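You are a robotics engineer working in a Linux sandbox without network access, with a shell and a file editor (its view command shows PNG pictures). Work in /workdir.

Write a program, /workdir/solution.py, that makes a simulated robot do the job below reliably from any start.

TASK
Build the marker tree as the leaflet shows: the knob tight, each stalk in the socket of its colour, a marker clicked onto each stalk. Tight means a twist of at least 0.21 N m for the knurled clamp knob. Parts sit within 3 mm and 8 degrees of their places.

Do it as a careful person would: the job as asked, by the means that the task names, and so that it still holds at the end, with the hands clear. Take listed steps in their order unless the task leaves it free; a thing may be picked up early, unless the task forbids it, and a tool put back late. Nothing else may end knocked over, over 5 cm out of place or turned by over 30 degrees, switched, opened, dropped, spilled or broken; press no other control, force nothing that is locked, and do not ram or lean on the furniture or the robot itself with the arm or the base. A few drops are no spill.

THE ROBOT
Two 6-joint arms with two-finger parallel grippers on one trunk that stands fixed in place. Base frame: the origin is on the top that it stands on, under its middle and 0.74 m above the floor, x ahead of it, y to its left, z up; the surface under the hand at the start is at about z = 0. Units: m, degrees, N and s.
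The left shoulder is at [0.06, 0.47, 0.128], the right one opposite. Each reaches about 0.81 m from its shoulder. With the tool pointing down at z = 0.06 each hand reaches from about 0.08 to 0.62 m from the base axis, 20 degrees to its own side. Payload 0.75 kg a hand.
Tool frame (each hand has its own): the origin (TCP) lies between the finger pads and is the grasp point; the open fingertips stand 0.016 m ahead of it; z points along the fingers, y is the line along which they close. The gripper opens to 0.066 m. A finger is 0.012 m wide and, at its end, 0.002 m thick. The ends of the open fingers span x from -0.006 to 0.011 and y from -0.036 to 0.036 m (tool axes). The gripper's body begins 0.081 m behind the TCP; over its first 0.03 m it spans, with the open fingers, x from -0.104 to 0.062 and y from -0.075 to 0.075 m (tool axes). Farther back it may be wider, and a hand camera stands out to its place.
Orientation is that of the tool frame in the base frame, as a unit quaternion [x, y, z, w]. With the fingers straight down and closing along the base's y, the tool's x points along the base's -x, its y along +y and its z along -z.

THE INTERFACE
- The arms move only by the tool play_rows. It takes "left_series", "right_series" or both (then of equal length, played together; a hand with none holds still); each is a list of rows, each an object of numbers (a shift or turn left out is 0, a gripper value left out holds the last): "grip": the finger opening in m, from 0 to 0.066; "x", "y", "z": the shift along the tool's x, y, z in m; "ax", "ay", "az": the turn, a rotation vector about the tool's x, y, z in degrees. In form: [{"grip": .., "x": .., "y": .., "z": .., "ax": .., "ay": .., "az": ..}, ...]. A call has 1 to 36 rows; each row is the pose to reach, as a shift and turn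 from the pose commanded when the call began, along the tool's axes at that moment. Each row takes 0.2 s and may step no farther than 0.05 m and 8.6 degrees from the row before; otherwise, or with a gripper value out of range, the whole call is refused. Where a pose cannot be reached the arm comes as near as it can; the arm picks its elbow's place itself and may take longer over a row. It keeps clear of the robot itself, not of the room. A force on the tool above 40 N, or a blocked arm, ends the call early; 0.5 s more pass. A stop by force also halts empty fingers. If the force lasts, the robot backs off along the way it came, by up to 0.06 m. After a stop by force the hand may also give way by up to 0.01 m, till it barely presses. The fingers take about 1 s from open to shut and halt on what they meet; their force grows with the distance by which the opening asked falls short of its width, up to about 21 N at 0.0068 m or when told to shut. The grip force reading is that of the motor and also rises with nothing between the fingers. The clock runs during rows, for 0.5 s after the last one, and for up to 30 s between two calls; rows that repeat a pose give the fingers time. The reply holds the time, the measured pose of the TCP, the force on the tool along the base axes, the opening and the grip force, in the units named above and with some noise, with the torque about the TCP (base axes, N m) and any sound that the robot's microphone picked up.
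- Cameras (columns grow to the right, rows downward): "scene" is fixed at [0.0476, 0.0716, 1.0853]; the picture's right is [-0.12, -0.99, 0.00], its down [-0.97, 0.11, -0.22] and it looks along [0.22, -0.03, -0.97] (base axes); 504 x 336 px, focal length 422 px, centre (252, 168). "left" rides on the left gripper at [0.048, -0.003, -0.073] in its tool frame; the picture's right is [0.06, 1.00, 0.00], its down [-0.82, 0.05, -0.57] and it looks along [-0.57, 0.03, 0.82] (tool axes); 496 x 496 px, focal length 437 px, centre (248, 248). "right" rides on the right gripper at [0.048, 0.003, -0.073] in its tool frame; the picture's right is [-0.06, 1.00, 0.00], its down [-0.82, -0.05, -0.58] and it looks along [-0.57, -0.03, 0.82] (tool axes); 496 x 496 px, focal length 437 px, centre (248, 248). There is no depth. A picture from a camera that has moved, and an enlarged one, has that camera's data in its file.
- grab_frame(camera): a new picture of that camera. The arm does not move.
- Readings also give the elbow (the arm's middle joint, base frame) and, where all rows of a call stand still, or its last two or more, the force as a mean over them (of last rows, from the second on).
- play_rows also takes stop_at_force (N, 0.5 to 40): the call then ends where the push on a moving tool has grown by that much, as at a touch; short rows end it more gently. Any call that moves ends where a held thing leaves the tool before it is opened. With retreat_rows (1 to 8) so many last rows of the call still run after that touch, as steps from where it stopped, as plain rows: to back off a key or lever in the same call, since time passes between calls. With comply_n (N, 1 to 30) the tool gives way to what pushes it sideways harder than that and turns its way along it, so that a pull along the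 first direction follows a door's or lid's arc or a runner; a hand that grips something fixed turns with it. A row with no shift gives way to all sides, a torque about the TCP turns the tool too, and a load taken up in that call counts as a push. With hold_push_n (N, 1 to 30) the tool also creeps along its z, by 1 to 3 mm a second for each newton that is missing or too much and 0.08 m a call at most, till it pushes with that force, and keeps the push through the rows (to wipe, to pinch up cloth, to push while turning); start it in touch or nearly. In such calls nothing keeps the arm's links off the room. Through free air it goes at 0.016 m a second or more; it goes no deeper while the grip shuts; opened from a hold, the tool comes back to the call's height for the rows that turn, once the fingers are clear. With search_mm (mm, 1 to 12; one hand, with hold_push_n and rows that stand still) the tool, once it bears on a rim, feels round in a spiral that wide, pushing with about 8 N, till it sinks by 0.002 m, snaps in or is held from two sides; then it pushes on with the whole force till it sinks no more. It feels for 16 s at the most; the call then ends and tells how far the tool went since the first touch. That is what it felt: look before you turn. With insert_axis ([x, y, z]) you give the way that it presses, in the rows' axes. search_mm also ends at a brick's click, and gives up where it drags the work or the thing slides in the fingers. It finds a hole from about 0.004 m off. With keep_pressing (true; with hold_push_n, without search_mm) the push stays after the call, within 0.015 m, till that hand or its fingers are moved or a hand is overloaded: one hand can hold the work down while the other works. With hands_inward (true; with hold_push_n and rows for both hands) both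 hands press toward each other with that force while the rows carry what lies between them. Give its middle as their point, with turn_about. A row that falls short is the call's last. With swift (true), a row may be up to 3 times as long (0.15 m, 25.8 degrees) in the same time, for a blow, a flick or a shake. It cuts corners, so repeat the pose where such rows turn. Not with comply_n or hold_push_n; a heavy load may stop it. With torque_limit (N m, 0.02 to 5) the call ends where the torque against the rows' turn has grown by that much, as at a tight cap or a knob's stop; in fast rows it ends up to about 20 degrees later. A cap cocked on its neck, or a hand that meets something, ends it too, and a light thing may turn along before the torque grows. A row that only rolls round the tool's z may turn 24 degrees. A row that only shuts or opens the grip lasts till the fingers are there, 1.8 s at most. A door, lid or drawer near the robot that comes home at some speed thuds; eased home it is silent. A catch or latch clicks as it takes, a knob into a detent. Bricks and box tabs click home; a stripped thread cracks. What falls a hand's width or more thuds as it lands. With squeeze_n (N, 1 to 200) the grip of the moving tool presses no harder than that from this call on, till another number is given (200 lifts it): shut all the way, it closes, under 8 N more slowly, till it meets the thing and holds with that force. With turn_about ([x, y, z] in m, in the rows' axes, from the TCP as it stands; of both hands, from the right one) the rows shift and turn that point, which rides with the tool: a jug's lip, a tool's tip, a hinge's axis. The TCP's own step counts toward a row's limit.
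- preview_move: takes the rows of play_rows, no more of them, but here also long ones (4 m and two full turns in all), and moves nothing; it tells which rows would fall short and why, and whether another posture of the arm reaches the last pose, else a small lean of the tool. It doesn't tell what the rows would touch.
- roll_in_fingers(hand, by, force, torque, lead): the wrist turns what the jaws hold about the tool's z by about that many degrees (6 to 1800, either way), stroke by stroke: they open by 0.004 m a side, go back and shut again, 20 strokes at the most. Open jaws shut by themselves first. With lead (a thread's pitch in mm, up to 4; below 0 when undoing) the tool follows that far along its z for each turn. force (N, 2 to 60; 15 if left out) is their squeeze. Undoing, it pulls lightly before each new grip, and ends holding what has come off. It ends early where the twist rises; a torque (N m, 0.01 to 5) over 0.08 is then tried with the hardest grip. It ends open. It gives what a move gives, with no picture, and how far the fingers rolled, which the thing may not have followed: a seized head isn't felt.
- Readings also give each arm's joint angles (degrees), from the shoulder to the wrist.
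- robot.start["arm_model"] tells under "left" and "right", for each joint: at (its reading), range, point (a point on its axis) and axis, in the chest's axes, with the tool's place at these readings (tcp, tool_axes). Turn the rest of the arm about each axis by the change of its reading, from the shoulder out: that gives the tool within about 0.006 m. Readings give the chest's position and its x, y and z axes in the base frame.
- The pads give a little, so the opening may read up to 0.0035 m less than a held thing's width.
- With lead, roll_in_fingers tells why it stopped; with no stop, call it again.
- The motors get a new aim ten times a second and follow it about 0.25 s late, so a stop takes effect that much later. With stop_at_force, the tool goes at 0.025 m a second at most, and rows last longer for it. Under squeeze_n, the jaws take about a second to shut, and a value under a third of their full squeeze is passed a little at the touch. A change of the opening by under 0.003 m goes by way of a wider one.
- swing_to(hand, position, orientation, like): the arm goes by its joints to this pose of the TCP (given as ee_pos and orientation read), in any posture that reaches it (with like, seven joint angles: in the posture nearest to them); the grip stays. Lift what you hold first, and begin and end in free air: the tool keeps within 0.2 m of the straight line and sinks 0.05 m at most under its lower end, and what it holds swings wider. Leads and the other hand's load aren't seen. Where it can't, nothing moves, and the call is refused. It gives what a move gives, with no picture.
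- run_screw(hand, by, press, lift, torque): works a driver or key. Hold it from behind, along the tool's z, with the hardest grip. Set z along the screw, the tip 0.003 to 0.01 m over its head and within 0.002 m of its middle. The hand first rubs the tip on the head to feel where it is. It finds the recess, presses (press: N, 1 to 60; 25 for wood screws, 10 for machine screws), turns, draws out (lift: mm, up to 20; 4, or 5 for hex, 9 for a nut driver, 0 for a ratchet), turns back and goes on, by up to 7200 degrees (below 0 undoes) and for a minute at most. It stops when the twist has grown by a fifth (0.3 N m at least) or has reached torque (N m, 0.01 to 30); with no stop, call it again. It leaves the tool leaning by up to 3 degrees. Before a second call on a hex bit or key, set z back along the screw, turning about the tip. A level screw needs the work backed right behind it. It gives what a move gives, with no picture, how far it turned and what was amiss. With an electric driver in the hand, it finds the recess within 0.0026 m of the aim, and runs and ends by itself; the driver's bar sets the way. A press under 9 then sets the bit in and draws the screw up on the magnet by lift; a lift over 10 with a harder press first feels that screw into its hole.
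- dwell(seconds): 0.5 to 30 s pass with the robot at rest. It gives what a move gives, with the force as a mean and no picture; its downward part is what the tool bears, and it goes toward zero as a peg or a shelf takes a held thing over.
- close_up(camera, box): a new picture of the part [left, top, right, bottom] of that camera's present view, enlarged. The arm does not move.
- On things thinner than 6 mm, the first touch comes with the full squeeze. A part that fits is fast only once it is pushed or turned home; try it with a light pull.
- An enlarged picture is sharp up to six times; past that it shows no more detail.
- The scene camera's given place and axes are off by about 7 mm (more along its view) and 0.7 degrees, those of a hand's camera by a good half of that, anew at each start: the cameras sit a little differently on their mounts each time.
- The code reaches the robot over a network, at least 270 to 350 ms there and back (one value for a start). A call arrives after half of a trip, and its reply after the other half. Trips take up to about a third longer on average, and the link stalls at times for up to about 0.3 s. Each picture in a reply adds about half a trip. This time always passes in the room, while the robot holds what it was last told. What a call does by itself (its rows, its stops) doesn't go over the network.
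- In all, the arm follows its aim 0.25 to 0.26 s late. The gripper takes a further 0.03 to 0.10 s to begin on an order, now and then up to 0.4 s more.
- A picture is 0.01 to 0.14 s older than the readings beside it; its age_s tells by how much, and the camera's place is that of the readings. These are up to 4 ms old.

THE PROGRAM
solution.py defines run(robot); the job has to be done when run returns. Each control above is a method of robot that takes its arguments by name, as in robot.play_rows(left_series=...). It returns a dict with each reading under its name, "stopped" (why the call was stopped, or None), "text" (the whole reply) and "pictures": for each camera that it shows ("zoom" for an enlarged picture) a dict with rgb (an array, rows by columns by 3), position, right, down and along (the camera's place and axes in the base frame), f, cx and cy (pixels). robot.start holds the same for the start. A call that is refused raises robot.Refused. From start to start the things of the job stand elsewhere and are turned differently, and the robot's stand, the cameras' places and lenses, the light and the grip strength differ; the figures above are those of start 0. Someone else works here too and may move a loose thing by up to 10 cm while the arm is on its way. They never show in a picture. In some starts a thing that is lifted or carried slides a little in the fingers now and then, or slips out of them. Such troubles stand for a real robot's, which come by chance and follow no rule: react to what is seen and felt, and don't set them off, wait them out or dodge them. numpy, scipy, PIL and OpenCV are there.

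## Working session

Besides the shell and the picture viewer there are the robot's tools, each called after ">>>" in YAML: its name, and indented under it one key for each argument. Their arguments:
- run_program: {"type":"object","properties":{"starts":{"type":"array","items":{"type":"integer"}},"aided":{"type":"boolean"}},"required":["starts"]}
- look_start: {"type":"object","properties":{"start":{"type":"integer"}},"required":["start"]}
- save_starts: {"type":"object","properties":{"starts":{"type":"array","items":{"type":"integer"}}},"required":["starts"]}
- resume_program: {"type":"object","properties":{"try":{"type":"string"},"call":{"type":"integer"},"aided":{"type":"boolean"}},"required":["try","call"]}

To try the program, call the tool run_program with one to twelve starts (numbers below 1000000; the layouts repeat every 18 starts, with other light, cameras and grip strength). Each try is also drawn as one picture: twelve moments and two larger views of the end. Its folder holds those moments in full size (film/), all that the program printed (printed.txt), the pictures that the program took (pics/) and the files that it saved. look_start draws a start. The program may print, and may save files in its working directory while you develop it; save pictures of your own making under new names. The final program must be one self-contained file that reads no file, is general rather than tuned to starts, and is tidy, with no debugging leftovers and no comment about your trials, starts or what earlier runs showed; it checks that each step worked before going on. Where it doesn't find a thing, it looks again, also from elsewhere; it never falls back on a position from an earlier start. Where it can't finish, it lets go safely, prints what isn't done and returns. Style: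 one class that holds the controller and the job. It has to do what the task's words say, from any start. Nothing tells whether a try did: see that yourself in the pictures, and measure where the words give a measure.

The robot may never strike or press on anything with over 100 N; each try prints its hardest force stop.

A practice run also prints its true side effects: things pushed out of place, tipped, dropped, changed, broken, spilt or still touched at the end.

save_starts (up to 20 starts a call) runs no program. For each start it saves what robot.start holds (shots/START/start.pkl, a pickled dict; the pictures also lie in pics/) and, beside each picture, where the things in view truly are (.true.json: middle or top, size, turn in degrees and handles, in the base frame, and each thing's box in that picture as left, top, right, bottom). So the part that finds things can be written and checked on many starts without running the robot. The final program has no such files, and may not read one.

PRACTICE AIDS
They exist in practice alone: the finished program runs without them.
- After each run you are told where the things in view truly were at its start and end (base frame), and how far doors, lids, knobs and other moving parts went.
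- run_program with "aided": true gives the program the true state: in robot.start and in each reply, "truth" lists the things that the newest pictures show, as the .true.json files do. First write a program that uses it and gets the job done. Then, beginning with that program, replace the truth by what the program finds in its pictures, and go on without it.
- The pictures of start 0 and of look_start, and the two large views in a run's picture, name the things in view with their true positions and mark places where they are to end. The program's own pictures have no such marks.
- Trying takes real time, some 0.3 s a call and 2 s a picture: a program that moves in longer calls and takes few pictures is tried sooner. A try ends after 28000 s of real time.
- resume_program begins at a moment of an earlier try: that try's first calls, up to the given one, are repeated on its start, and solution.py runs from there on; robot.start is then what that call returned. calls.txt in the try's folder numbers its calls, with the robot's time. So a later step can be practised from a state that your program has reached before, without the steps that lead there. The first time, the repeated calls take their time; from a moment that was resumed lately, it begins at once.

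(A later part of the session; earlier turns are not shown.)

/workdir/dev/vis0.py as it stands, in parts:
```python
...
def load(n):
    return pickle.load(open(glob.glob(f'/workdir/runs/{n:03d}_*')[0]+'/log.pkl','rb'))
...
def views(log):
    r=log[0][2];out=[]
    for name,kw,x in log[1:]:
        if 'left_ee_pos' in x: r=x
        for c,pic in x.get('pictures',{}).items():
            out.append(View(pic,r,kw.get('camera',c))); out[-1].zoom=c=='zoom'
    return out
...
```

View /workdir/v/m.png

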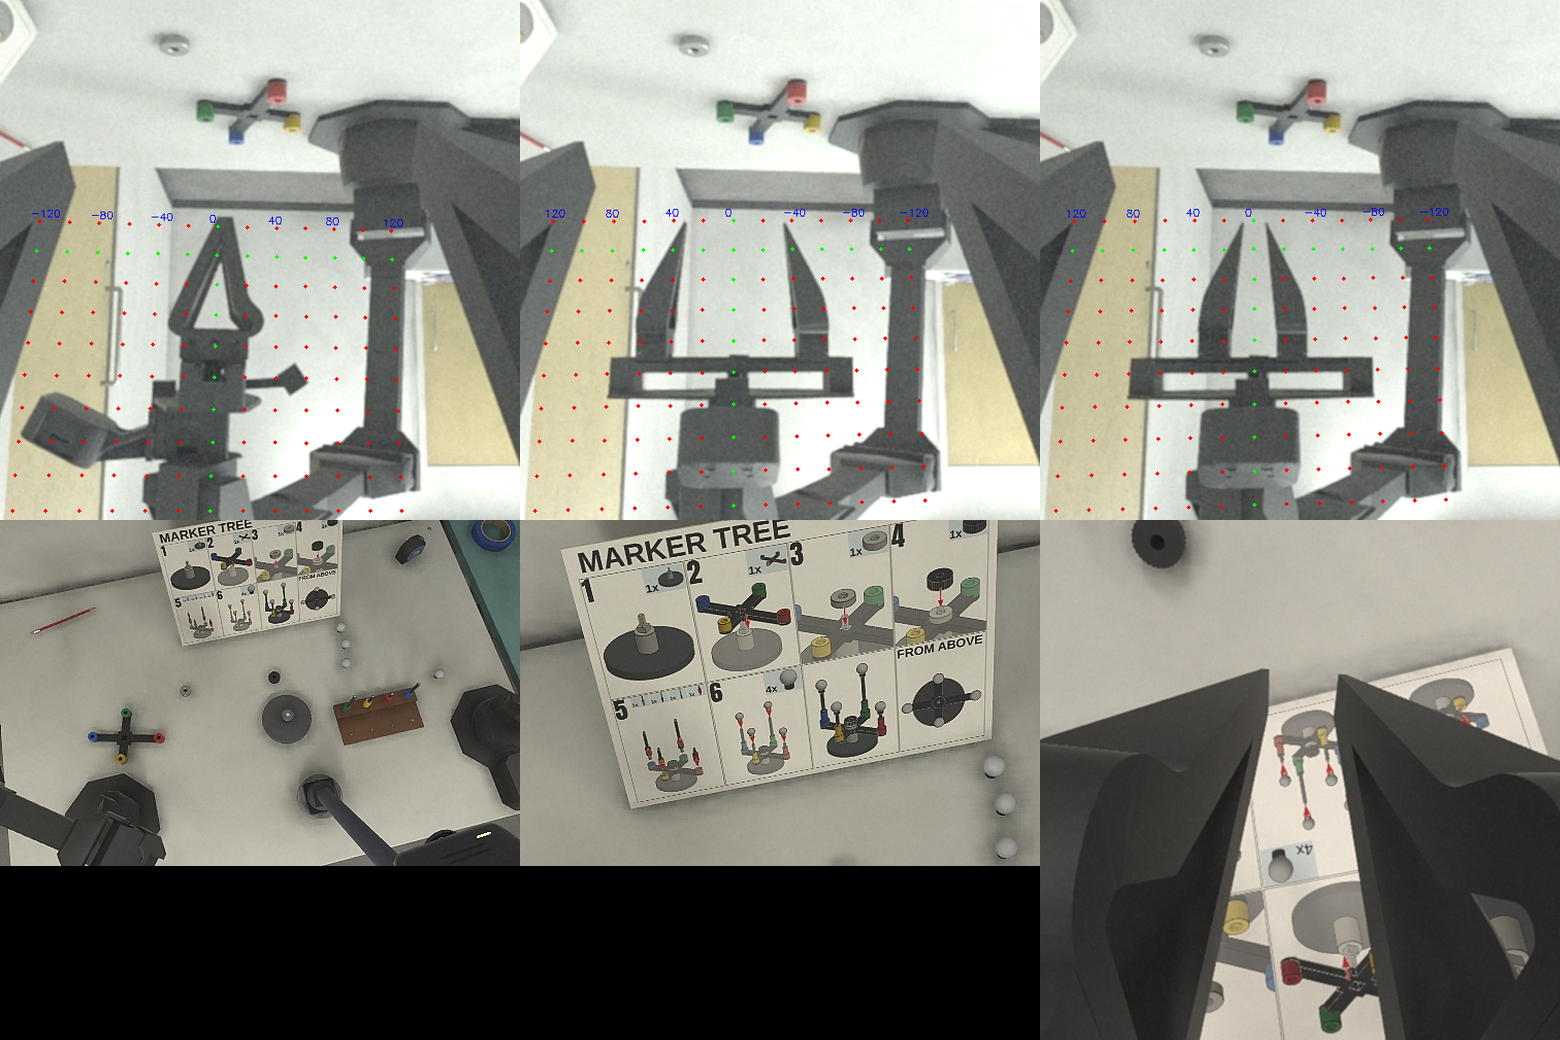

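```bash
cd /workdir; ls; ls dev runs shots | head -80; cat dev/lib0.py; cat dev/vis0.py
```

```text
dev
pics
runs
shots
solution.py
start0
v
dev:
c0.py
e1.py
e2.py
e3.py
e4.py
e5.py
f0.py
f1.py
fr1.py
g1.pkl
g2.pkl
g3.pkl
geo1.py
geo2.py
geo3.py
h0.py
kin1.py
kin2.py
lib0.py
mont.py
s0.py
vis0.py

runs:
002_start13
003_start13
004_start13
005_start13
006_start13
007_start12
007_start16
007_start3
007_start5
007_start7
007_start9

shots:
0
1
10
11
12
13
14
15
16
17
2
3
4
5
6
7
8
9
import numpy as np, pickle, time
from scipy.spatial.transform import Rotation as Rot
np.set_printoptions(precision=4, suppress=True, linewidth=160)
def down(yaw=0., tilt=0.):
    R0=np.diag([-1.,1,-1])
    return Rot.from_euler('z',yaw,degrees=True).as_matrix()@Rot.from_euler('y',-tilt,degrees=True).as_matrix()@R0
class Dev:
    def __init__(s,robot):
        s.robot=robot; s.r=robot.start; s.log=[]; s.keep('start',{},s.r)
    def keep(s,name,kw,r):
        s.log.append((name,kw,r))
    def save(s):
        pickle.dump(s.log,open('log.pkl','wb'))
    def call(s,name,**kw):
        r=getattr(s.robot,name)(**kw)
        s.keep(name,kw,r)
        if 'left_ee_pos' in r: s.r=r
        return r
    def pose(s,h):
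        return np.array(s.r[h+'_ee_pos']),Rot.from_quat(s.r[h+'_orientation']).as_matrix()
    def extra(s,r):
        return ' | '.join(l for l in r['text'].split('\n') if not l.startswith(('left_','right_','chest','t:','left joints','right joints')))
    def show(s,h,tag=''):
        r=s.r
        print(len(s.log)-1,tag,'t',r['t'],h,r[h+'_ee_pos'],'F',r[h+'_force'],'T',r[h+'_ft_torque'],'w',r[h+'_gripper_width'],r[h+'_grip_force'],'q',r[h+'_joint angles'],r['stopped'] or '',s.extra(r))
    def rel(s,h,d=(0,0,0),rv=(0,0,0),speed=0.03,aspeed=6,grip=None,hold=0,**kw):
        p,R=s.pose(h)
        d=R.T@np.array(d,float); rv=R.T@np.array(rv,float)
        n=int(max(1,np.ceil(np.linalg.norm(d)/speed),np.ceil(np.linalg.norm(rv)/aspeed)))
        rows=[]
        for i in list(range(1,n+1))+[n]*hold:
            row=dict(zip(('x','y','z','ax','ay','az'),map(float,np.r_[d,rv]*i/n)))
            if grip is not None: row['grip']=grip
            rows.append(row)
        return s.call('play_rows',**{h+'_series':rows},**kw)
    def go(s,h,p,R=None,n=1,**kw):
        for i in range(n):
            p0,R0=s.pose(h)
            rv=Rot.from_matrix(R@R0.T).as_rotvec(degrees=True) if R is not None else (0,0,0)
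            r=s.rel(h,np.array(p)-p0,rv,**kw)
        return r
    def swing(s,h,p,R):
        return s.call('swing_to',hand=h,position=list(map(float,p)),orientation=list(map(float,Rot.from_matrix(R).as_quat())))
    def grab(s,c):
        return s.call('grab_frame',camera=c)
    def zoom(s,c,box):
        return s.call('close_up',camera=c,box=[int(b) for b in box])
    def truth(s,name,r=None):
        r=r or s.robot.start
        return [t for t in r['truth'] if t['name']==name]
def project(pic,P):
    d=np.array(P)-pic['position']
    z=d@pic['along']
    return np.stack([pic['cx']+pic['f']*(d@pic['right'])/z,pic['cy']+pic['f']*(d@pic['down'])/z],-1)
def run(robot):
    d=Dev(robot)
    try: job(d)
    finally: d.save()
CAM=np.array([0.048,0,-0.073]); ALONG=np.array([-0.57,0,0.82]); ALONG/=np.linalg.norm(ALONG)
def look_pose(P,dist,yaw,tilt):
    R=down(yaw,tilt)
    return np.array(P)-R@(CAM+ALONG*dist),R
def bearing(h,P):
    return np.degrees(np.arctan2(P[1]-(0.47 if h=='left' else -0.47),P[0]-0.06))
def rot(ax,a):
    K=np.array([[0,-ax[2],ax[1]],[ax[2],0,-ax[0]],[-ax[1],ax[0],0]]);return np.eye(3)+np.sin(a)*K+(1-np.cos(a))*K@K
def pose(p=(0,0,0),R=np.eye(3)):
    T=np.eye(4); T[:3,:3]=R; T[:3,3]=p; return T
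def row(A,B):
    D=np.linalg.inv(A)@B
    return dict(zip(('x','y','z','ax','ay','az'),map(float,np.r_[D[:3,3],Rot.from_matrix(D[:3,:3]).as_rotvec(degrees=True)])))
import numpy as np, cv2, pickle, glob
from scipy.spatial.transform import Rotation as Rot
from scipy.ndimage import map_coordinates
from scipy.optimize import least_squares
np.set_printoptions(precision=4, suppress=True, linewidth=170)
def load(n):
    return pickle.load(open(glob.glob(f'/workdir/runs/{n:03d}_*')[0]+'/log.pkl','rb'))
def pose(p=(0,0,0),R=np.eye(3)):
    T=np.eye(4); T[:3,:3]=R; T[:3,3]=p; return T
def rz(a): return Rot.from_euler('z',a,degrees=True).as_matrix()
def xf(T,P): return np.asarray(P)@T[:3,:3].T+T[:3,3]
inv=np.linalg.inv
def nudge(T,x):
    return pose(T[:3,3]+x[:3],Rot.from_rotvec(x[3:6]).as_matrix()@T[:3,:3])
class View:
    def __init__(s,pic,r=None,cam=None):
        s.rgb=pic['rgb']; s.f=pic['f']; s.c=np.array([pic['cx'],pic['cy']]); s.r=r; s.cam=cam
        R=Rot.from_matrix(np.c_[pic['right'],pic['down'],pic['along']]).as_matrix()
        s.T0=pose(pic['position'],R); s.T=s.T0.copy()
        im=cv2.GaussianBlur(s.rgb.astype(np.float32),(0,0),0.8)
        g=np.sqrt(im+4)*12
        s.ch=np.dstack([g.mean(2),(g[...,0]-g[...,1])*.8,((g[...,0]+g[...,1])/2-g[...,2])*.8]).astype(np.float32)
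        s.gx=cv2.Sobel(s.ch,cv2.CV_32F,1,0,ksize=3)/8; s.gy=cv2.Sobel(s.ch,cv2.CV_32F,0,1,ksize=3)/8
        s.mask=np.ones(s.rgb.shape[:2],bool)
    def project(s,P):
        Q=xf(inv(s.T),P); return s.c+s.f*Q[...,:2]/Q[...,2:]
    def sample(s,im,u):
        sh=u.shape[:-1]; u=(u.reshape(-1,1,2)-0.5).astype(np.float32)
        return cv2.remap(im,u,None,cv2.INTER_LINEAR,borderMode=cv2.BORDER_REPLICATE).reshape(*sh,-1)
    def inside(s,u,m=2):
        h,w=s.mask.shape
        ok=(u[...,0]>m)&(u[...,0]<w-m)&(u[...,1]>m)&(u[...,1]<h-m)
        return ok&s.mask[np.clip(u[...,1].astype(int),0,h-1),np.clip(u[...,0].astype(int),0,w-1)]
def edges(prims,c,n=48):
    P=[];D=[];K=[]
    def add(p,d,k): P.append(p); D.append(np.broadcast_to(d,p.shape)); K.append(np.full(len(p),k))
    def circle(x,y,z,r,k,n):
        a=(np.arange(n)+.5)*2*np.pi/n
        add(np.c_[x+r*np.cos(a),y+r*np.sin(a),0*a+z],np.c_[-np.sin(a),np.cos(a),0*a],k)
    def line(a,b,k,m=8):
        a=np.array(a,float);b=np.array(b,float);t=(np.arange(m)[:,None]+.7)/(m+.4)
        add(a+(b-a)*t,(b-a)/np.linalg.norm(b-a),k)
    for k,p in enumerate(prims):
        if p[0]=='cyl':
            _,x,y,r,z0,z1=p[:6]
            circle(x,y,z0,r,k,n);circle(x,y,z1,r,k,n)
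            b=np.arctan2(c[1]-y,c[0]-x); h=np.arccos(min(r/np.hypot(c[1]-y,c[0]-x),1))
            for a in (b-h,b+h): line([x+r*np.cos(a),y+r*np.sin(a),z0],[x+r*np.cos(a),y+r*np.sin(a),z1],k)
        elif p[0]=='ring': circle(p[1],p[2],p[4],p[3],k,n//2)
        elif p[0] in('box','square'):
            _,x0,x1,y0,y1,z0,z1=p[:7]
            q=[(x0,y0),(x1,y0),(x1,y1),(x0,y1)]
            for i in range(4):
                line([*q[i],z1],[*q[i-1],z1],k)
                if p[0]=='box': line([*q[i],z0],[*q[i-1],z0],k); line([*q[i],z0],[*q[i],z1],k,3)
        elif p[0]=='ball':
            m=np.array([0,0,p[1]]);r=p[2];d=c-m;L=np.linalg.norm(d);d/=L
            e=np.cross(d,[.3,.5,.8]);e/=np.linalg.norm(e);g=np.cross(d,e);a=np.arange(n)[:,None]*2*np.pi/n
            add(m+d*r*r/L+r*np.sqrt(1-r*r/L/L)*(e*np.cos(a)+g*np.sin(a)),g*np.cos(a)-e*np.sin(a),k)
    return np.vstack(P),np.vstack(D),np.concatenate(K)
def hidden(prims,P,c,e=0.00012):
    d=c-P; d=np.where(abs(d)<1e-9,1e-9,d); out=np.zeros(len(P),bool)
    def slab(i,a,b):
        t0=(a-P[:,i])/d[:,i];t1=(b-P[:,i])/d[:,i];return np.minimum(t0,t1),np.maximum(t0,t1)
    def quad(o,d,r):
        A=(d*d).sum(1);B=(o*d).sum(1);C=(o*o).sum(1)-r*r;q=B*B-A*C;s=np.sqrt(np.maximum(q,0))
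        return (-B-s)/A,(-B+s)/A
    for p in prims:
        if p[0]=='cyl': sp=[quad(P[:,:2]-p[1:3],d[:,:2],p[3]-e),slab(2,p[4]-e,p[5]-e)]
        elif p[0]=='box': sp=[slab(0,p[1]+e,p[2]-e),slab(1,p[3]+e,p[4]-e),slab(2,p[5]-e,p[6]-e)]
        elif p[0]=='ball': sp=[quad(P-[0,0,p[1]],d,p[2]-e)]
        else: continue
        out|=np.maximum(np.max([a for a,b in sp],0),0)+1e-7<np.minimum(np.min([b for a,b in sp],0),1)
    return out
def outline(v,prims,T):
    c=xf(inv(T),v.T[:3,3]); P,D,K=edges(prims,c); ok=~hidden(prims,P,c)
    u=v.project(xf(T,P)); t=v.project(xf(T,P+D*1e-4))-u; t/=np.linalg.norm(t,axis=1)[:,None]+1e-12
    return P,u,np.c_[t[:,1],-t[:,0]],K,ok
def match(v,u,n,rng):
    s=np.arange(-rng,rng+.01,.5); q=u[:,None]+n[:,None]*s[None,:,None]
    gx=v.sample(v.gx,q);gy=v.sample(v.gy,q)
    gn=np.linalg.norm(gx*n[:,None,:1]+gy*n[:,None,1:],axis=2); gt=np.linalg.norm(gx*n[:,None,1:]-gy*n[:,None,:1],axis=2)
    pk=np.zeros_like(gn,bool); pk[:,1:-1]=(gn[:,1:-1]>=gn[:,:-2])&(gn[:,1:-1]>gn[:,2:]); pk&=(gt<0.5*gn)&(gn>1.0)&v.inside(q)
    sc=pk*np.sqrt(gn)*np.exp(-.5*(s/rng)**2*2)
    i=np.clip(sc.argmax(1),1,len(s)-2);j=np.arange(len(u));a,b,c=gn[j,i-1],gn[j,i],gn[j,i+1]
    off=s[i]+.25*(a-c)/np.minimum(a-2*b+c,-1e-6)
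    return u+n*off[:,None],sc.max(1)>0,b
def shift_search(v,prims,T,rad):
    P,u,n,K,ok=outline(v,prims,T);u=u[ok];n=n[ok]
    xx=(v.gx**2).sum(2);yy=(v.gy**2).sum(2);xy=(v.gx*v.gy).sum(2);m=xx+yy+9
    A=cv2.GaussianBlur(np.dstack([(xx-yy)/m,2*xy/m])*v.mask[...,None].astype(np.float32),(0,0),2)
    best=(-1,0)
    g=np.stack(np.meshgrid(*[np.arange(-rad,rad+1,2.)]*2),-1).reshape(-1,2);S=np.zeros(len(g))
    for ui,ni in zip(u,n):
        q=ui+g;a=v.sample(A,q)*v.inside(q)[:,None];S+=a[:,0]*(ni[0]**2-ni[1]**2)+a[:,1]*2*ni[0]*ni[1]
    return g[S.argmax()],S.max()/len(u)
def draw(v,items,k=1):
    im=cv2.resize(v.rgb,None,fx=k,fy=k,interpolation=cv2.INTER_CUBIC).copy()
    for prims,T in items:
        P,u,n,K,ok=outline(v,prims,T)
        for a in u[ok&v.inside(u)]: cv2.circle(im,(int((a[0]*k-.5)*16),int((a[1]*k-.5)*16)),10,(255,0,255),-1,cv2.LINE_AA,4)
    return im
def views(log):
    r=log[0][2];out=[]
    for name,kw,x in log[1:]:
        if 'left_ee_pos' in x: r=x
        for c,pic in x.get('pictures',{}).items():
            out.append(View(pic,r,kw.get('camera',c))); out[-1].zoom=c=='zoom'
    return out
G=dict(disc_h=14,post_r=14,post_h=44,sq=6,sq_h=54,stud_r=4,hub=16,hub_h=10,arm=9,arm_h=10,sock_r=11,hole_r=4.2,Lr=82,Lb=75,Lg=61,Ly=51,sqh=6.3,
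  w_r=13.75,w_h=9,w_hole=4.5,k_r=14.8,k_h=16,k_hole=4,neck_r=6.5,ball_r=12.5,ball_z=20.5,
  sl_r=7.3,sl_0=20,sl_1=50,rod_r=3.6,tip_r=2.4,tip_l=6,top=74,stud_h=75,sock_h=22,ch=1,disc_r=60)
G.update(post_h=46,Lr=85,Lb=72,Lg=60,Ly=52,k_h=14,w_h=8,w_r=14,ball_z=19.5,sq_h=55,stud_r=3.8)
def models(G):
    g={k:v/1000 for k,v in G.items()}; M={}
    M['foot']=[('cyl',0,0,g['disc_r'],0,g['disc_h']),('cyl',0,0,g['post_r'],g['disc_h'],g['post_h']),('box',-g['sq'],g['sq'],-g['sq'],g['sq'],g['post_h'],g['sq_h']),('cyl',0,0,g['stud_r'],g['sq_h'],g['stud_h'])]
    h=g['hub'];a=g['arm']
    M['cross']=[('box',-h,h,-h,h,0,g['hub_h']),('square',-g['sqh'],g['sqh'],-g['sqh'],g['sqh'],0,g['hub_h']),('box',-g['Lb'],g['Lr'],-a,a,0,g['arm_h']),('box',-a,a,-g['Ly'],g['Lg'],0,g['arm_h'])]
    for x,y in ((g['Lr'],0),(-g['Lb'],0),(0,g['Lg']),(0,-g['Ly'])):
        M['cross']+=[('cyl',x,y,g['sock_r'],0,g['sock_h']),('ring',x,y,g['hole_r'],g['sock_h'])]
    M['washer']=[('cyl',0,0,g['w_r'],0,g['w_h']),('ring',0,0,g['w_hole'],g['w_h'])]
    M['knob']=[('cyl',0,0,g['k_r'],0,g['k_h']),('ring',0,0,g['k_hole'],g['k_h'])]
    M['marker']=[('cyl',0,0,g['neck_r'],0,.012),('ball',g['ball_z'],g['ball_r'])]
    for n,top in (('red',0),('yellow',.02),('blue',.04),('green',.06)):
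        top+=g['top']
        M[n]=[('cyl',0,0,g['sl_r'],g['sl_0'],g['sl_1']),('cyl',0,0,g['rod_r'],g['sl_1'],top-g['tip_l']),('cyl',0,0,g['tip_r'],top-g['tip_l'],top)]
    return M
def rot(ax,a):
    K=np.array([[0,-ax[2],ax[1]],[ax[2],0,-ax[0]],[-ax[1],ax[0],0]]);return np.eye(3)+np.sin(a)*K+(1-np.cos(a))*K@K
def chain(h,q):
    s=1 if h=='left' else -1
    axes=[(0,0,-s),(0,1,0),(0,1,0),(0,0,-s),(0,1,0),(0,0,-s)]
    links=[(.06,.47*s,.128),(0,0,0),(.06,0,.3),(0,0,.2),(0,0,.1),(0,0,.105)]
    R=np.eye(3);p=np.zeros(3);Ps=[];As=[]
    for ax,l,a in zip(axes,links,q):
        p=p+R@l;Ps.append(p);As.append(R@ax);R=R@rot(ax,a)
    return pose(p+R@[0,0,.095],R),np.array(Ps),np.array(As)
def joints(r,h): return np.radians(np.delete(r[h+'_joint angles'],2))
def gravity(h,q):
    T,P,A=chain(h,q)
    coms=[(1,(P[1]+P[2])/2,.8),(2,P[2]*.4+P[3]*.6,.32),(3,(P[3]+P[4])/2,.41),(4,(P[4]+P[5])/2,.12),(5,xf(T,[0,0,-.1]),.55)]
    return np.array([sum(A[j]@np.cross(c-P[j],[0,0,-9.81*m]) for k,c,m in coms if k>=j) for j in range(6)])
def jac(h,q):
    T,P,A=chain(h,q); return np.vstack([np.cross(A,T[:3,3]-P).T,A.T])
def err(A,B): return np.r_[A[:3,3]-B[:3,3],Rot.from_matrix(A[:3,:3]@B[:3,:3].T).as_rotvec()]
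def ik(h,T,q):
    for i in range(20): q=q+np.linalg.solve(jac(h,q),err(T,chain(h,q)[0]))
    return q
def qbest(r,h):
    q0=joints(r,h);T=pose(r[h+'_ee_pos'],Rot.from_quat(r[h+'_orientation']).as_matrix());J=jac(h,q0)
    W=np.r_[[1/.0001]*3,[1/.001]*3]
    A=np.vstack([J*W[:,None],np.eye(6)/.0007]);b=np.r_[err(T,chain(h,q0)[0])*W,np.zeros(6)]
    return q0+np.linalg.lstsq(A,b,rcond=None)[0]
def plot(series,fn,w=1500,h=130):
    im=np.full((h*len(series),w,3),255,np.uint8)
    for k,(name,ys) in enumerate(series):
        ys=np.array(ys,float);lo,hi=ys.min(),ys.max()+1e-9
        for y,c in zip(ys,[(0,0,255),(255,0,0),(0,150,0),(0,0,0)]):
            pts=np.c_[np.linspace(5,w-5,len(y)),h*k+h-8-(y-lo)/(hi-lo)*(h-20)].astype(np.int32)
            cv2.polylines(im,[pts],False,c,1,cv2.LINE_AA)
            for p in pts: cv2.circle(im,tuple(map(int,p)),2,c,-1)
        cv2.putText(im,f'{name} {lo:.2f}..{hi:.2f}',(3,h*k+12),0,.45,(0,0,0)); im[h*k+h-1]=180
    return im
```

View /workdir/start0/pics/000_scene.png

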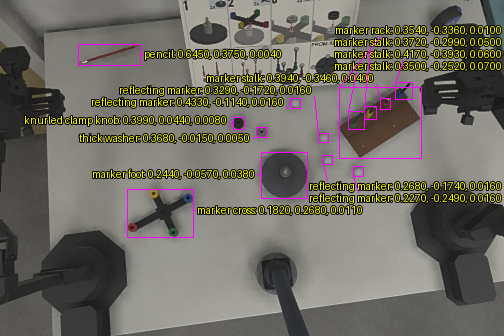

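```bash
cd /workdir; cat dev/e5.py; cat dev/f1.py; cat dev/mont.py; cat dev/s0.py; ls runs/007_start3 runs/007_start3/pics; cat shots/3/pics/*scene*.true.json | head -c 2500; ls shots/3/pics
```

```text
def job(d):
    d.swing('left',[0.23,0.57,0.26],down(30))
    d.swing('right',[0.23,-0.57,0.26],down(-30))
    d.grab('scene')
    for j in range(3):
        for i in range(3): d.zoom('scene',[i*168,j*112,i*168+168,j*112+112])
from vis0 import *
from mont import mont
def mount(h):
    s=1 if h=='left' else -1
    return pose([.048,-.003*s,-.073],Rot.from_euler('ZXZ',[-90-3.45*s,35.08,180],degrees=True).as_matrix())
L=load(3);V=views(L)
v=V[0];v.T=mount('left')
def ray(v,u): return v.T[:3,:3]@np.r_[(np.array(u)-v.c)/v.f,1]
def tri(obs):
    A=[];b=[]
    for u,y in obs:
        d=ray(v,u);d/=np.linalg.norm(d);M=np.eye(3)-np.outer(d,d);A.append(M);b.append(M@(v.T[:3,3]-[0,y,0]))
    return np.linalg.lstsq(np.vstack(A),np.concatenate(b),rcond=None)[0]*1000
print(tri([((99,135),-.033),((182.5,140),-.015)]),tri([((104.5,177),-.033),((184,181.5),-.015)]),tri([((401,155),.033),((319.5,149),.015)]),tri([((389.5,194),.033),((313,189.5),.015)]))
items=[(V[0],'left',.0661,0),(V[4],'left',.030,0)]
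for s in range(18):
    r=pickle.load(open(f'../shots/{s}/start.pkl','rb'))
    for h in ('left','right'): items.append((View(r['pictures'][h]),h,.066,len(items)-1))
def model(g,w):
    g=g/1000;A,B,P1,P0,P3=g.reshape(5,3);P=[];D=[]
    for s in (-1,1):
        f=lambda p:np.array([p[0],s*(w/2+p[1]),p[2]])
        for a,b,m in ((A,B,8),(P1,P0,10),(B,P3,16)):
            t=np.linspace(.12,.88,m)[:,None];P.append(f(a)+(f(b)-f(a))*t);D.append(np.tile(f(b)-f(a),(m,1)))
    return np.vstack(P),np.vstack(D)
def at(u,axis,val):
    d=ray(v,u);return (v.T[:3,3]+d*(val-v.T[axis,3])/d[axis])*1000
A=at((99,135),1,-.033);B=at((104.5,177),1,-.033);P3=at((33,349),1,-.033);P1=at((93,134.5),1,-.0345);P0=at((0,151),2,0.0)
print(A,B,P1,P0,P3)
g=np.array([[p[0],-p[1]-33,p[2]] for p in (A,B,P1,P0,P3)]).ravel();g0=g.copy()
X=np.zeros((37,6))
def un(v,P,D):
    u=v.project(P);t=v.project(P+D*1e-3)-u;t/=np.linalg.norm(t,axis=1)[:,None];return u,np.c_[t[:,1],-t[:,0]]
for v,h,w,k in items:
    best=(-1,)
    for dx in np.arange(-9,9.1,1):
        for dy in np.arange(-9,9.1,1):
          for dz in (-4,-2,0,2,4):
            x=np.r_[mount(h)[:3,:3]@[dx,dy,dz]/1000,0,0,0];v.T=nudge(mount(h),x);u,n=un(v,*model(g,w))
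            if not hasattr(v,'bx'): v.bx=cv2.GaussianBlur(v.gx[...,0],(0,0),2.5);v.by=cv2.GaussianBlur(v.gy[...,0],(0,0),2.5)
            sc=np.minimum(abs(v.sample(v.bx,u)[:,0]*n[:,0]+v.sample(v.by,u)[:,0]*n[:,1]),4)[v.inside(u)].sum()
            if sc>best[0]: best=(sc,x)
    X[k]=best[1]
for rng in (6,5,4,3,2,2):
    C=[]
    for v,h,w,k in items:
        v.T=nudge(mount(h),X[k]);u,n=un(v,*model(g,w));q,f,wt=match(v,u,n,rng);C.append((q,n,f))
    def res(p):
        out=[]
        for (v,h,w,k),(q,n,f) in zip(items,C):
            v.T=nudge(mount(h),p[15+6*k:21+6*k]);out.append(((v.project(model(p[:15],w)[0])-q)*n).sum(1)*f/.3)
        Y=p[15:].reshape(-1,6)
        return np.r_[np.concatenate(out),(p[:15]-g0)/3,(Y[:,:3]/.0025).ravel(),(Y[:,3:]/.005).ravel()]
    s=least_squares(res,np.r_[g,X.ravel()],loss='soft_l1',x_scale=np.r_[[1]*15,[.001]*222],max_nfev=4);g=s.x[:15];X=s.x[15:].reshape(-1,6)
print(g.reshape(5,3),np.median(abs(s.fun))*.3)
print(np.c_[X[:,:3]*1000,np.degrees(X[:,3:])].round(1)[[0,27,28,1,2,3,4,5,6,7,8]]);print(X.mean(0)*1000,X.std(0)*1000)
import sys,glob
from PIL import Image, ImageDraw
def mont(files,out,cols=3,size=496):
    rows=(len(files)+cols-1)//cols
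    W=Image.new('RGB',(size*cols,size*rows))
    for i,f in enumerate(files):
        im=Image.open(f).convert('RGB') if isinstance(f,str) else Image.fromarray(f)
        k=size/max(im.size)
        if abs(k-1)>0.02: im=im.resize((int(im.size[0]*k),int(im.size[1]*k)),Image.LANCZOS)
        if isinstance(f,str): ImageDraw.Draw(im).text((3,3),f.split('/')[-1][:-4],fill=(255,255,0))
        W.paste(im,((i%cols)*size,(i//cols)*size))
    W.save(out)
if __name__=='__main__':
    run=sys.argv[1]
    d=glob.glob(f'/workdir/runs/{int(run):03d}_*')[0]
    fs=sorted(glob.glob(d+'/pics/*.png'))
    fs=[f for f in fs if not f.split('/')[-1].startswith('000')]
    sel=sys.argv[2] if len(sys.argv)>2 else ':'
    if ':' in sel:
        a=[int(x) if x else None for x in sel.split(':')]; fs=fs[slice(*a)]
    else:
        ns=[int(x) for x in sel.split(',')]; fs=[f for n in ns for f in fs if int(f.split('/')[-1].split('_')[0])==n]
    cols=int(sys.argv[3]) if len(sys.argv)>3 else 3
    size=int(sys.argv[4]) if len(sys.argv)>4 else 496
    print(len(fs)); mont(fs,'/workdir/v/m.png',cols,size)
from vis0 import *
ims=[]
for n in (7,8):
    V=views(load(n));print(V[0].f,V[0].c,[(v.f,v.c) for v in V[1:5]])
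    ims.append(np.vstack([np.hstack([v.rgb for v in V[1+3*j:4+3*j]]) for j in range(3)]))
cv2.imwrite('../v/m.png',np.vstack([ims[0][100:800],ims[1][200:900]])[...,::-1])
runs/007_start3:
calls.txt
film
film.png
log.pkl
pics
printed.txt
solution.py

runs/007_start3/pics:
000_left.json
000_left.png
000_right.json
000_right.png
000_scene.json
000_scene.png
003_scene.json
003_scene.png
004_zoom.json
004_zoom.png
005_zoom.json
005_zoom.png
006_zoom.json
006_zoom.png
007_zoom.json
007_zoom.png
008_zoom.json
008_zoom.png
009_zoom.json
009_zoom.png
010_zoom.json
010_zoom.png
011_zoom.json
011_zoom.png
012_zoom.json
012_zoom.png
{"time_s": 0.0, "things": [{"name": "marker foot", "centre": [0.192, -0.022, 0.038], "size": [0.12, 0.12, 0.076], "yaw": -141.0, "tilt": 0, "foot_top_z": [0.0, 0.076], "box": [246, 168, 291, 214]}, {"name": "marker cross", "centre": [0.381, 0.212, 0.011], "size": [0.179, 0.134, 0.022], "yaw": 177.0, "tilt": 0, "foot_top_z": [0.0, 0.022], "box": [153, 97, 203, 161]}, {"name": "thick washer", "centre": [0.388, -0.215, 0.005], "size": [0.028, 0.027, 0.009], "yaw": 114.0, "tilt": 0, "foot_top_z": [0.0, 0.009], "box": [326, 113, 337, 123]}, {"name": "marker stalk", "centre": [0.21, -0.32, 0.04], "size": [0.015, 0.015, 0.068], "yaw": -83.0, "tilt": 0, "foot_top_z": [0.006, 0.075], "box": [377, 171, 387, 179]}, {"name": "marker stalk", "centre": [0.197, -0.217, 0.07], "size": [0.015, 0.015, 0.128], "yaw": -83.0, "tilt": 0, "foot_top_z": [0.006, 0.135], "box": [339, 172, 353, 186]}, {"name": "marker stalk", "centre": [0.217, -0.372, 0.06], "size": [0.015, 0.015, 0.109], "yaw": -83.0, "tilt": 0, "foot_top_z": [0.006, 0.115], "box": [396, 163, 413, 175]}, {"name": "marker stalk", "centre": [0.203, -0.269, 0.05], "size": [0.015, 0.015, 0.089], "yaw": -83.0, "tilt":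 0, "foot_top_z": [0.006, 0.095], "box": [358, 172, 370, 182]}, {"name": "knurled clamp knob", "centre": [0.344, -0.024, 0.008], "size": [0.03, 0.03, 0.016], "yaw": 82.0, "tilt": 0, "foot_top_z": [0.0, 0.016], "box": [259, 131, 270, 143]}, {"name": "reflecting marker", "centre": [0.292, -0.184, 0.016], "size": [0.025, 0.025, 0.033], "yaw": 146.0, "tilt": 0, "foot_top_z": [0.0, 0.033], "box": [321, 145, 330, 155]}, {"name": "reflecting marker", "centre": [0.468, -0.337, 0.016], "size": [0.025, 0.025, 0.033], "yaw": 40.0, "tilt": 0, "foot_top_z": [0.0, 0.033], "box": [368, 82, 377, 92]}, {"name": "reflecting marker", "centre": [0.282, -0.329, 0.016], "size": [0.025, 0.025, 0.033], "yaw": 139.0, "tilt": 0, "foot_top_z": [0.0, 0.033], "box": [374, 146, 384, 155]}, {"name": "reflecting marker", "centre": [0.355, -0.315, 0.016], "size": [0.025, 0.025, 0.033], "yaw": 118.0, "tilt": 0, "foot_top_z": [0.0, 0.033], "box": [366, 120, 375, 130]}, {"name": "pencil", "centre": [0.645, 0.425, 0.004], "size": [0.172, 0.008, 0.008], "yaw": -78.0, "tilt": 0, "foot_top_z": [0.0, 0.008], "box": [73, 41, 133, 57]}, {"name": "marker rack", "centre": [0.174, -0.299, 0.01], "size": [0.204, 0.1, 0.02], "yaw": -83.0, "tilt": 0, "foot_top_z": [0.0, 0.02], "box": [330, 165, 414, 217]}]}000_left.json
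000_left.png
000_left.true.json
000_right.json
000_right.png
000_right.true.json
000_scene.json
000_scene.png
000_scene.true.json
```

```bash
cd /workdir/dev; cat > s0.py <<'E'
from vis0 import *
ims=[]
for s in (7,12):
    L=pickle.load(open(f'/workdir/runs/007_start{s}/log.pkl','rb'))
    V=views(L);print(V[0].f,V[0].c,[(v.f,v.c) for v in V[1:5]])
    ims.append(np.vstack([np.hstack([v.rgb for v in V[1+3*j:4+3*j]]) for j in range(3)]))
cv2.imwrite('../v/m.png',np.vstack([ims[0][100:800],ims[1][200:900]])[...,::-1])
E
python3 s0.py
```

```text
461.6 [252. 168.] [(1384.7, array([756., 504.])), (1384.7, array([252., 504.])), (1384.7, array([-252.,  504.])), (1384.7, array([756., 168.]))]
404.4 [252. 168.] [(1213.3, array([756., 504.])), (1213.3, array([252., 504.])), (1213.3, array([-252.,  504.])), (1213.3, array([756., 168.]))]
```

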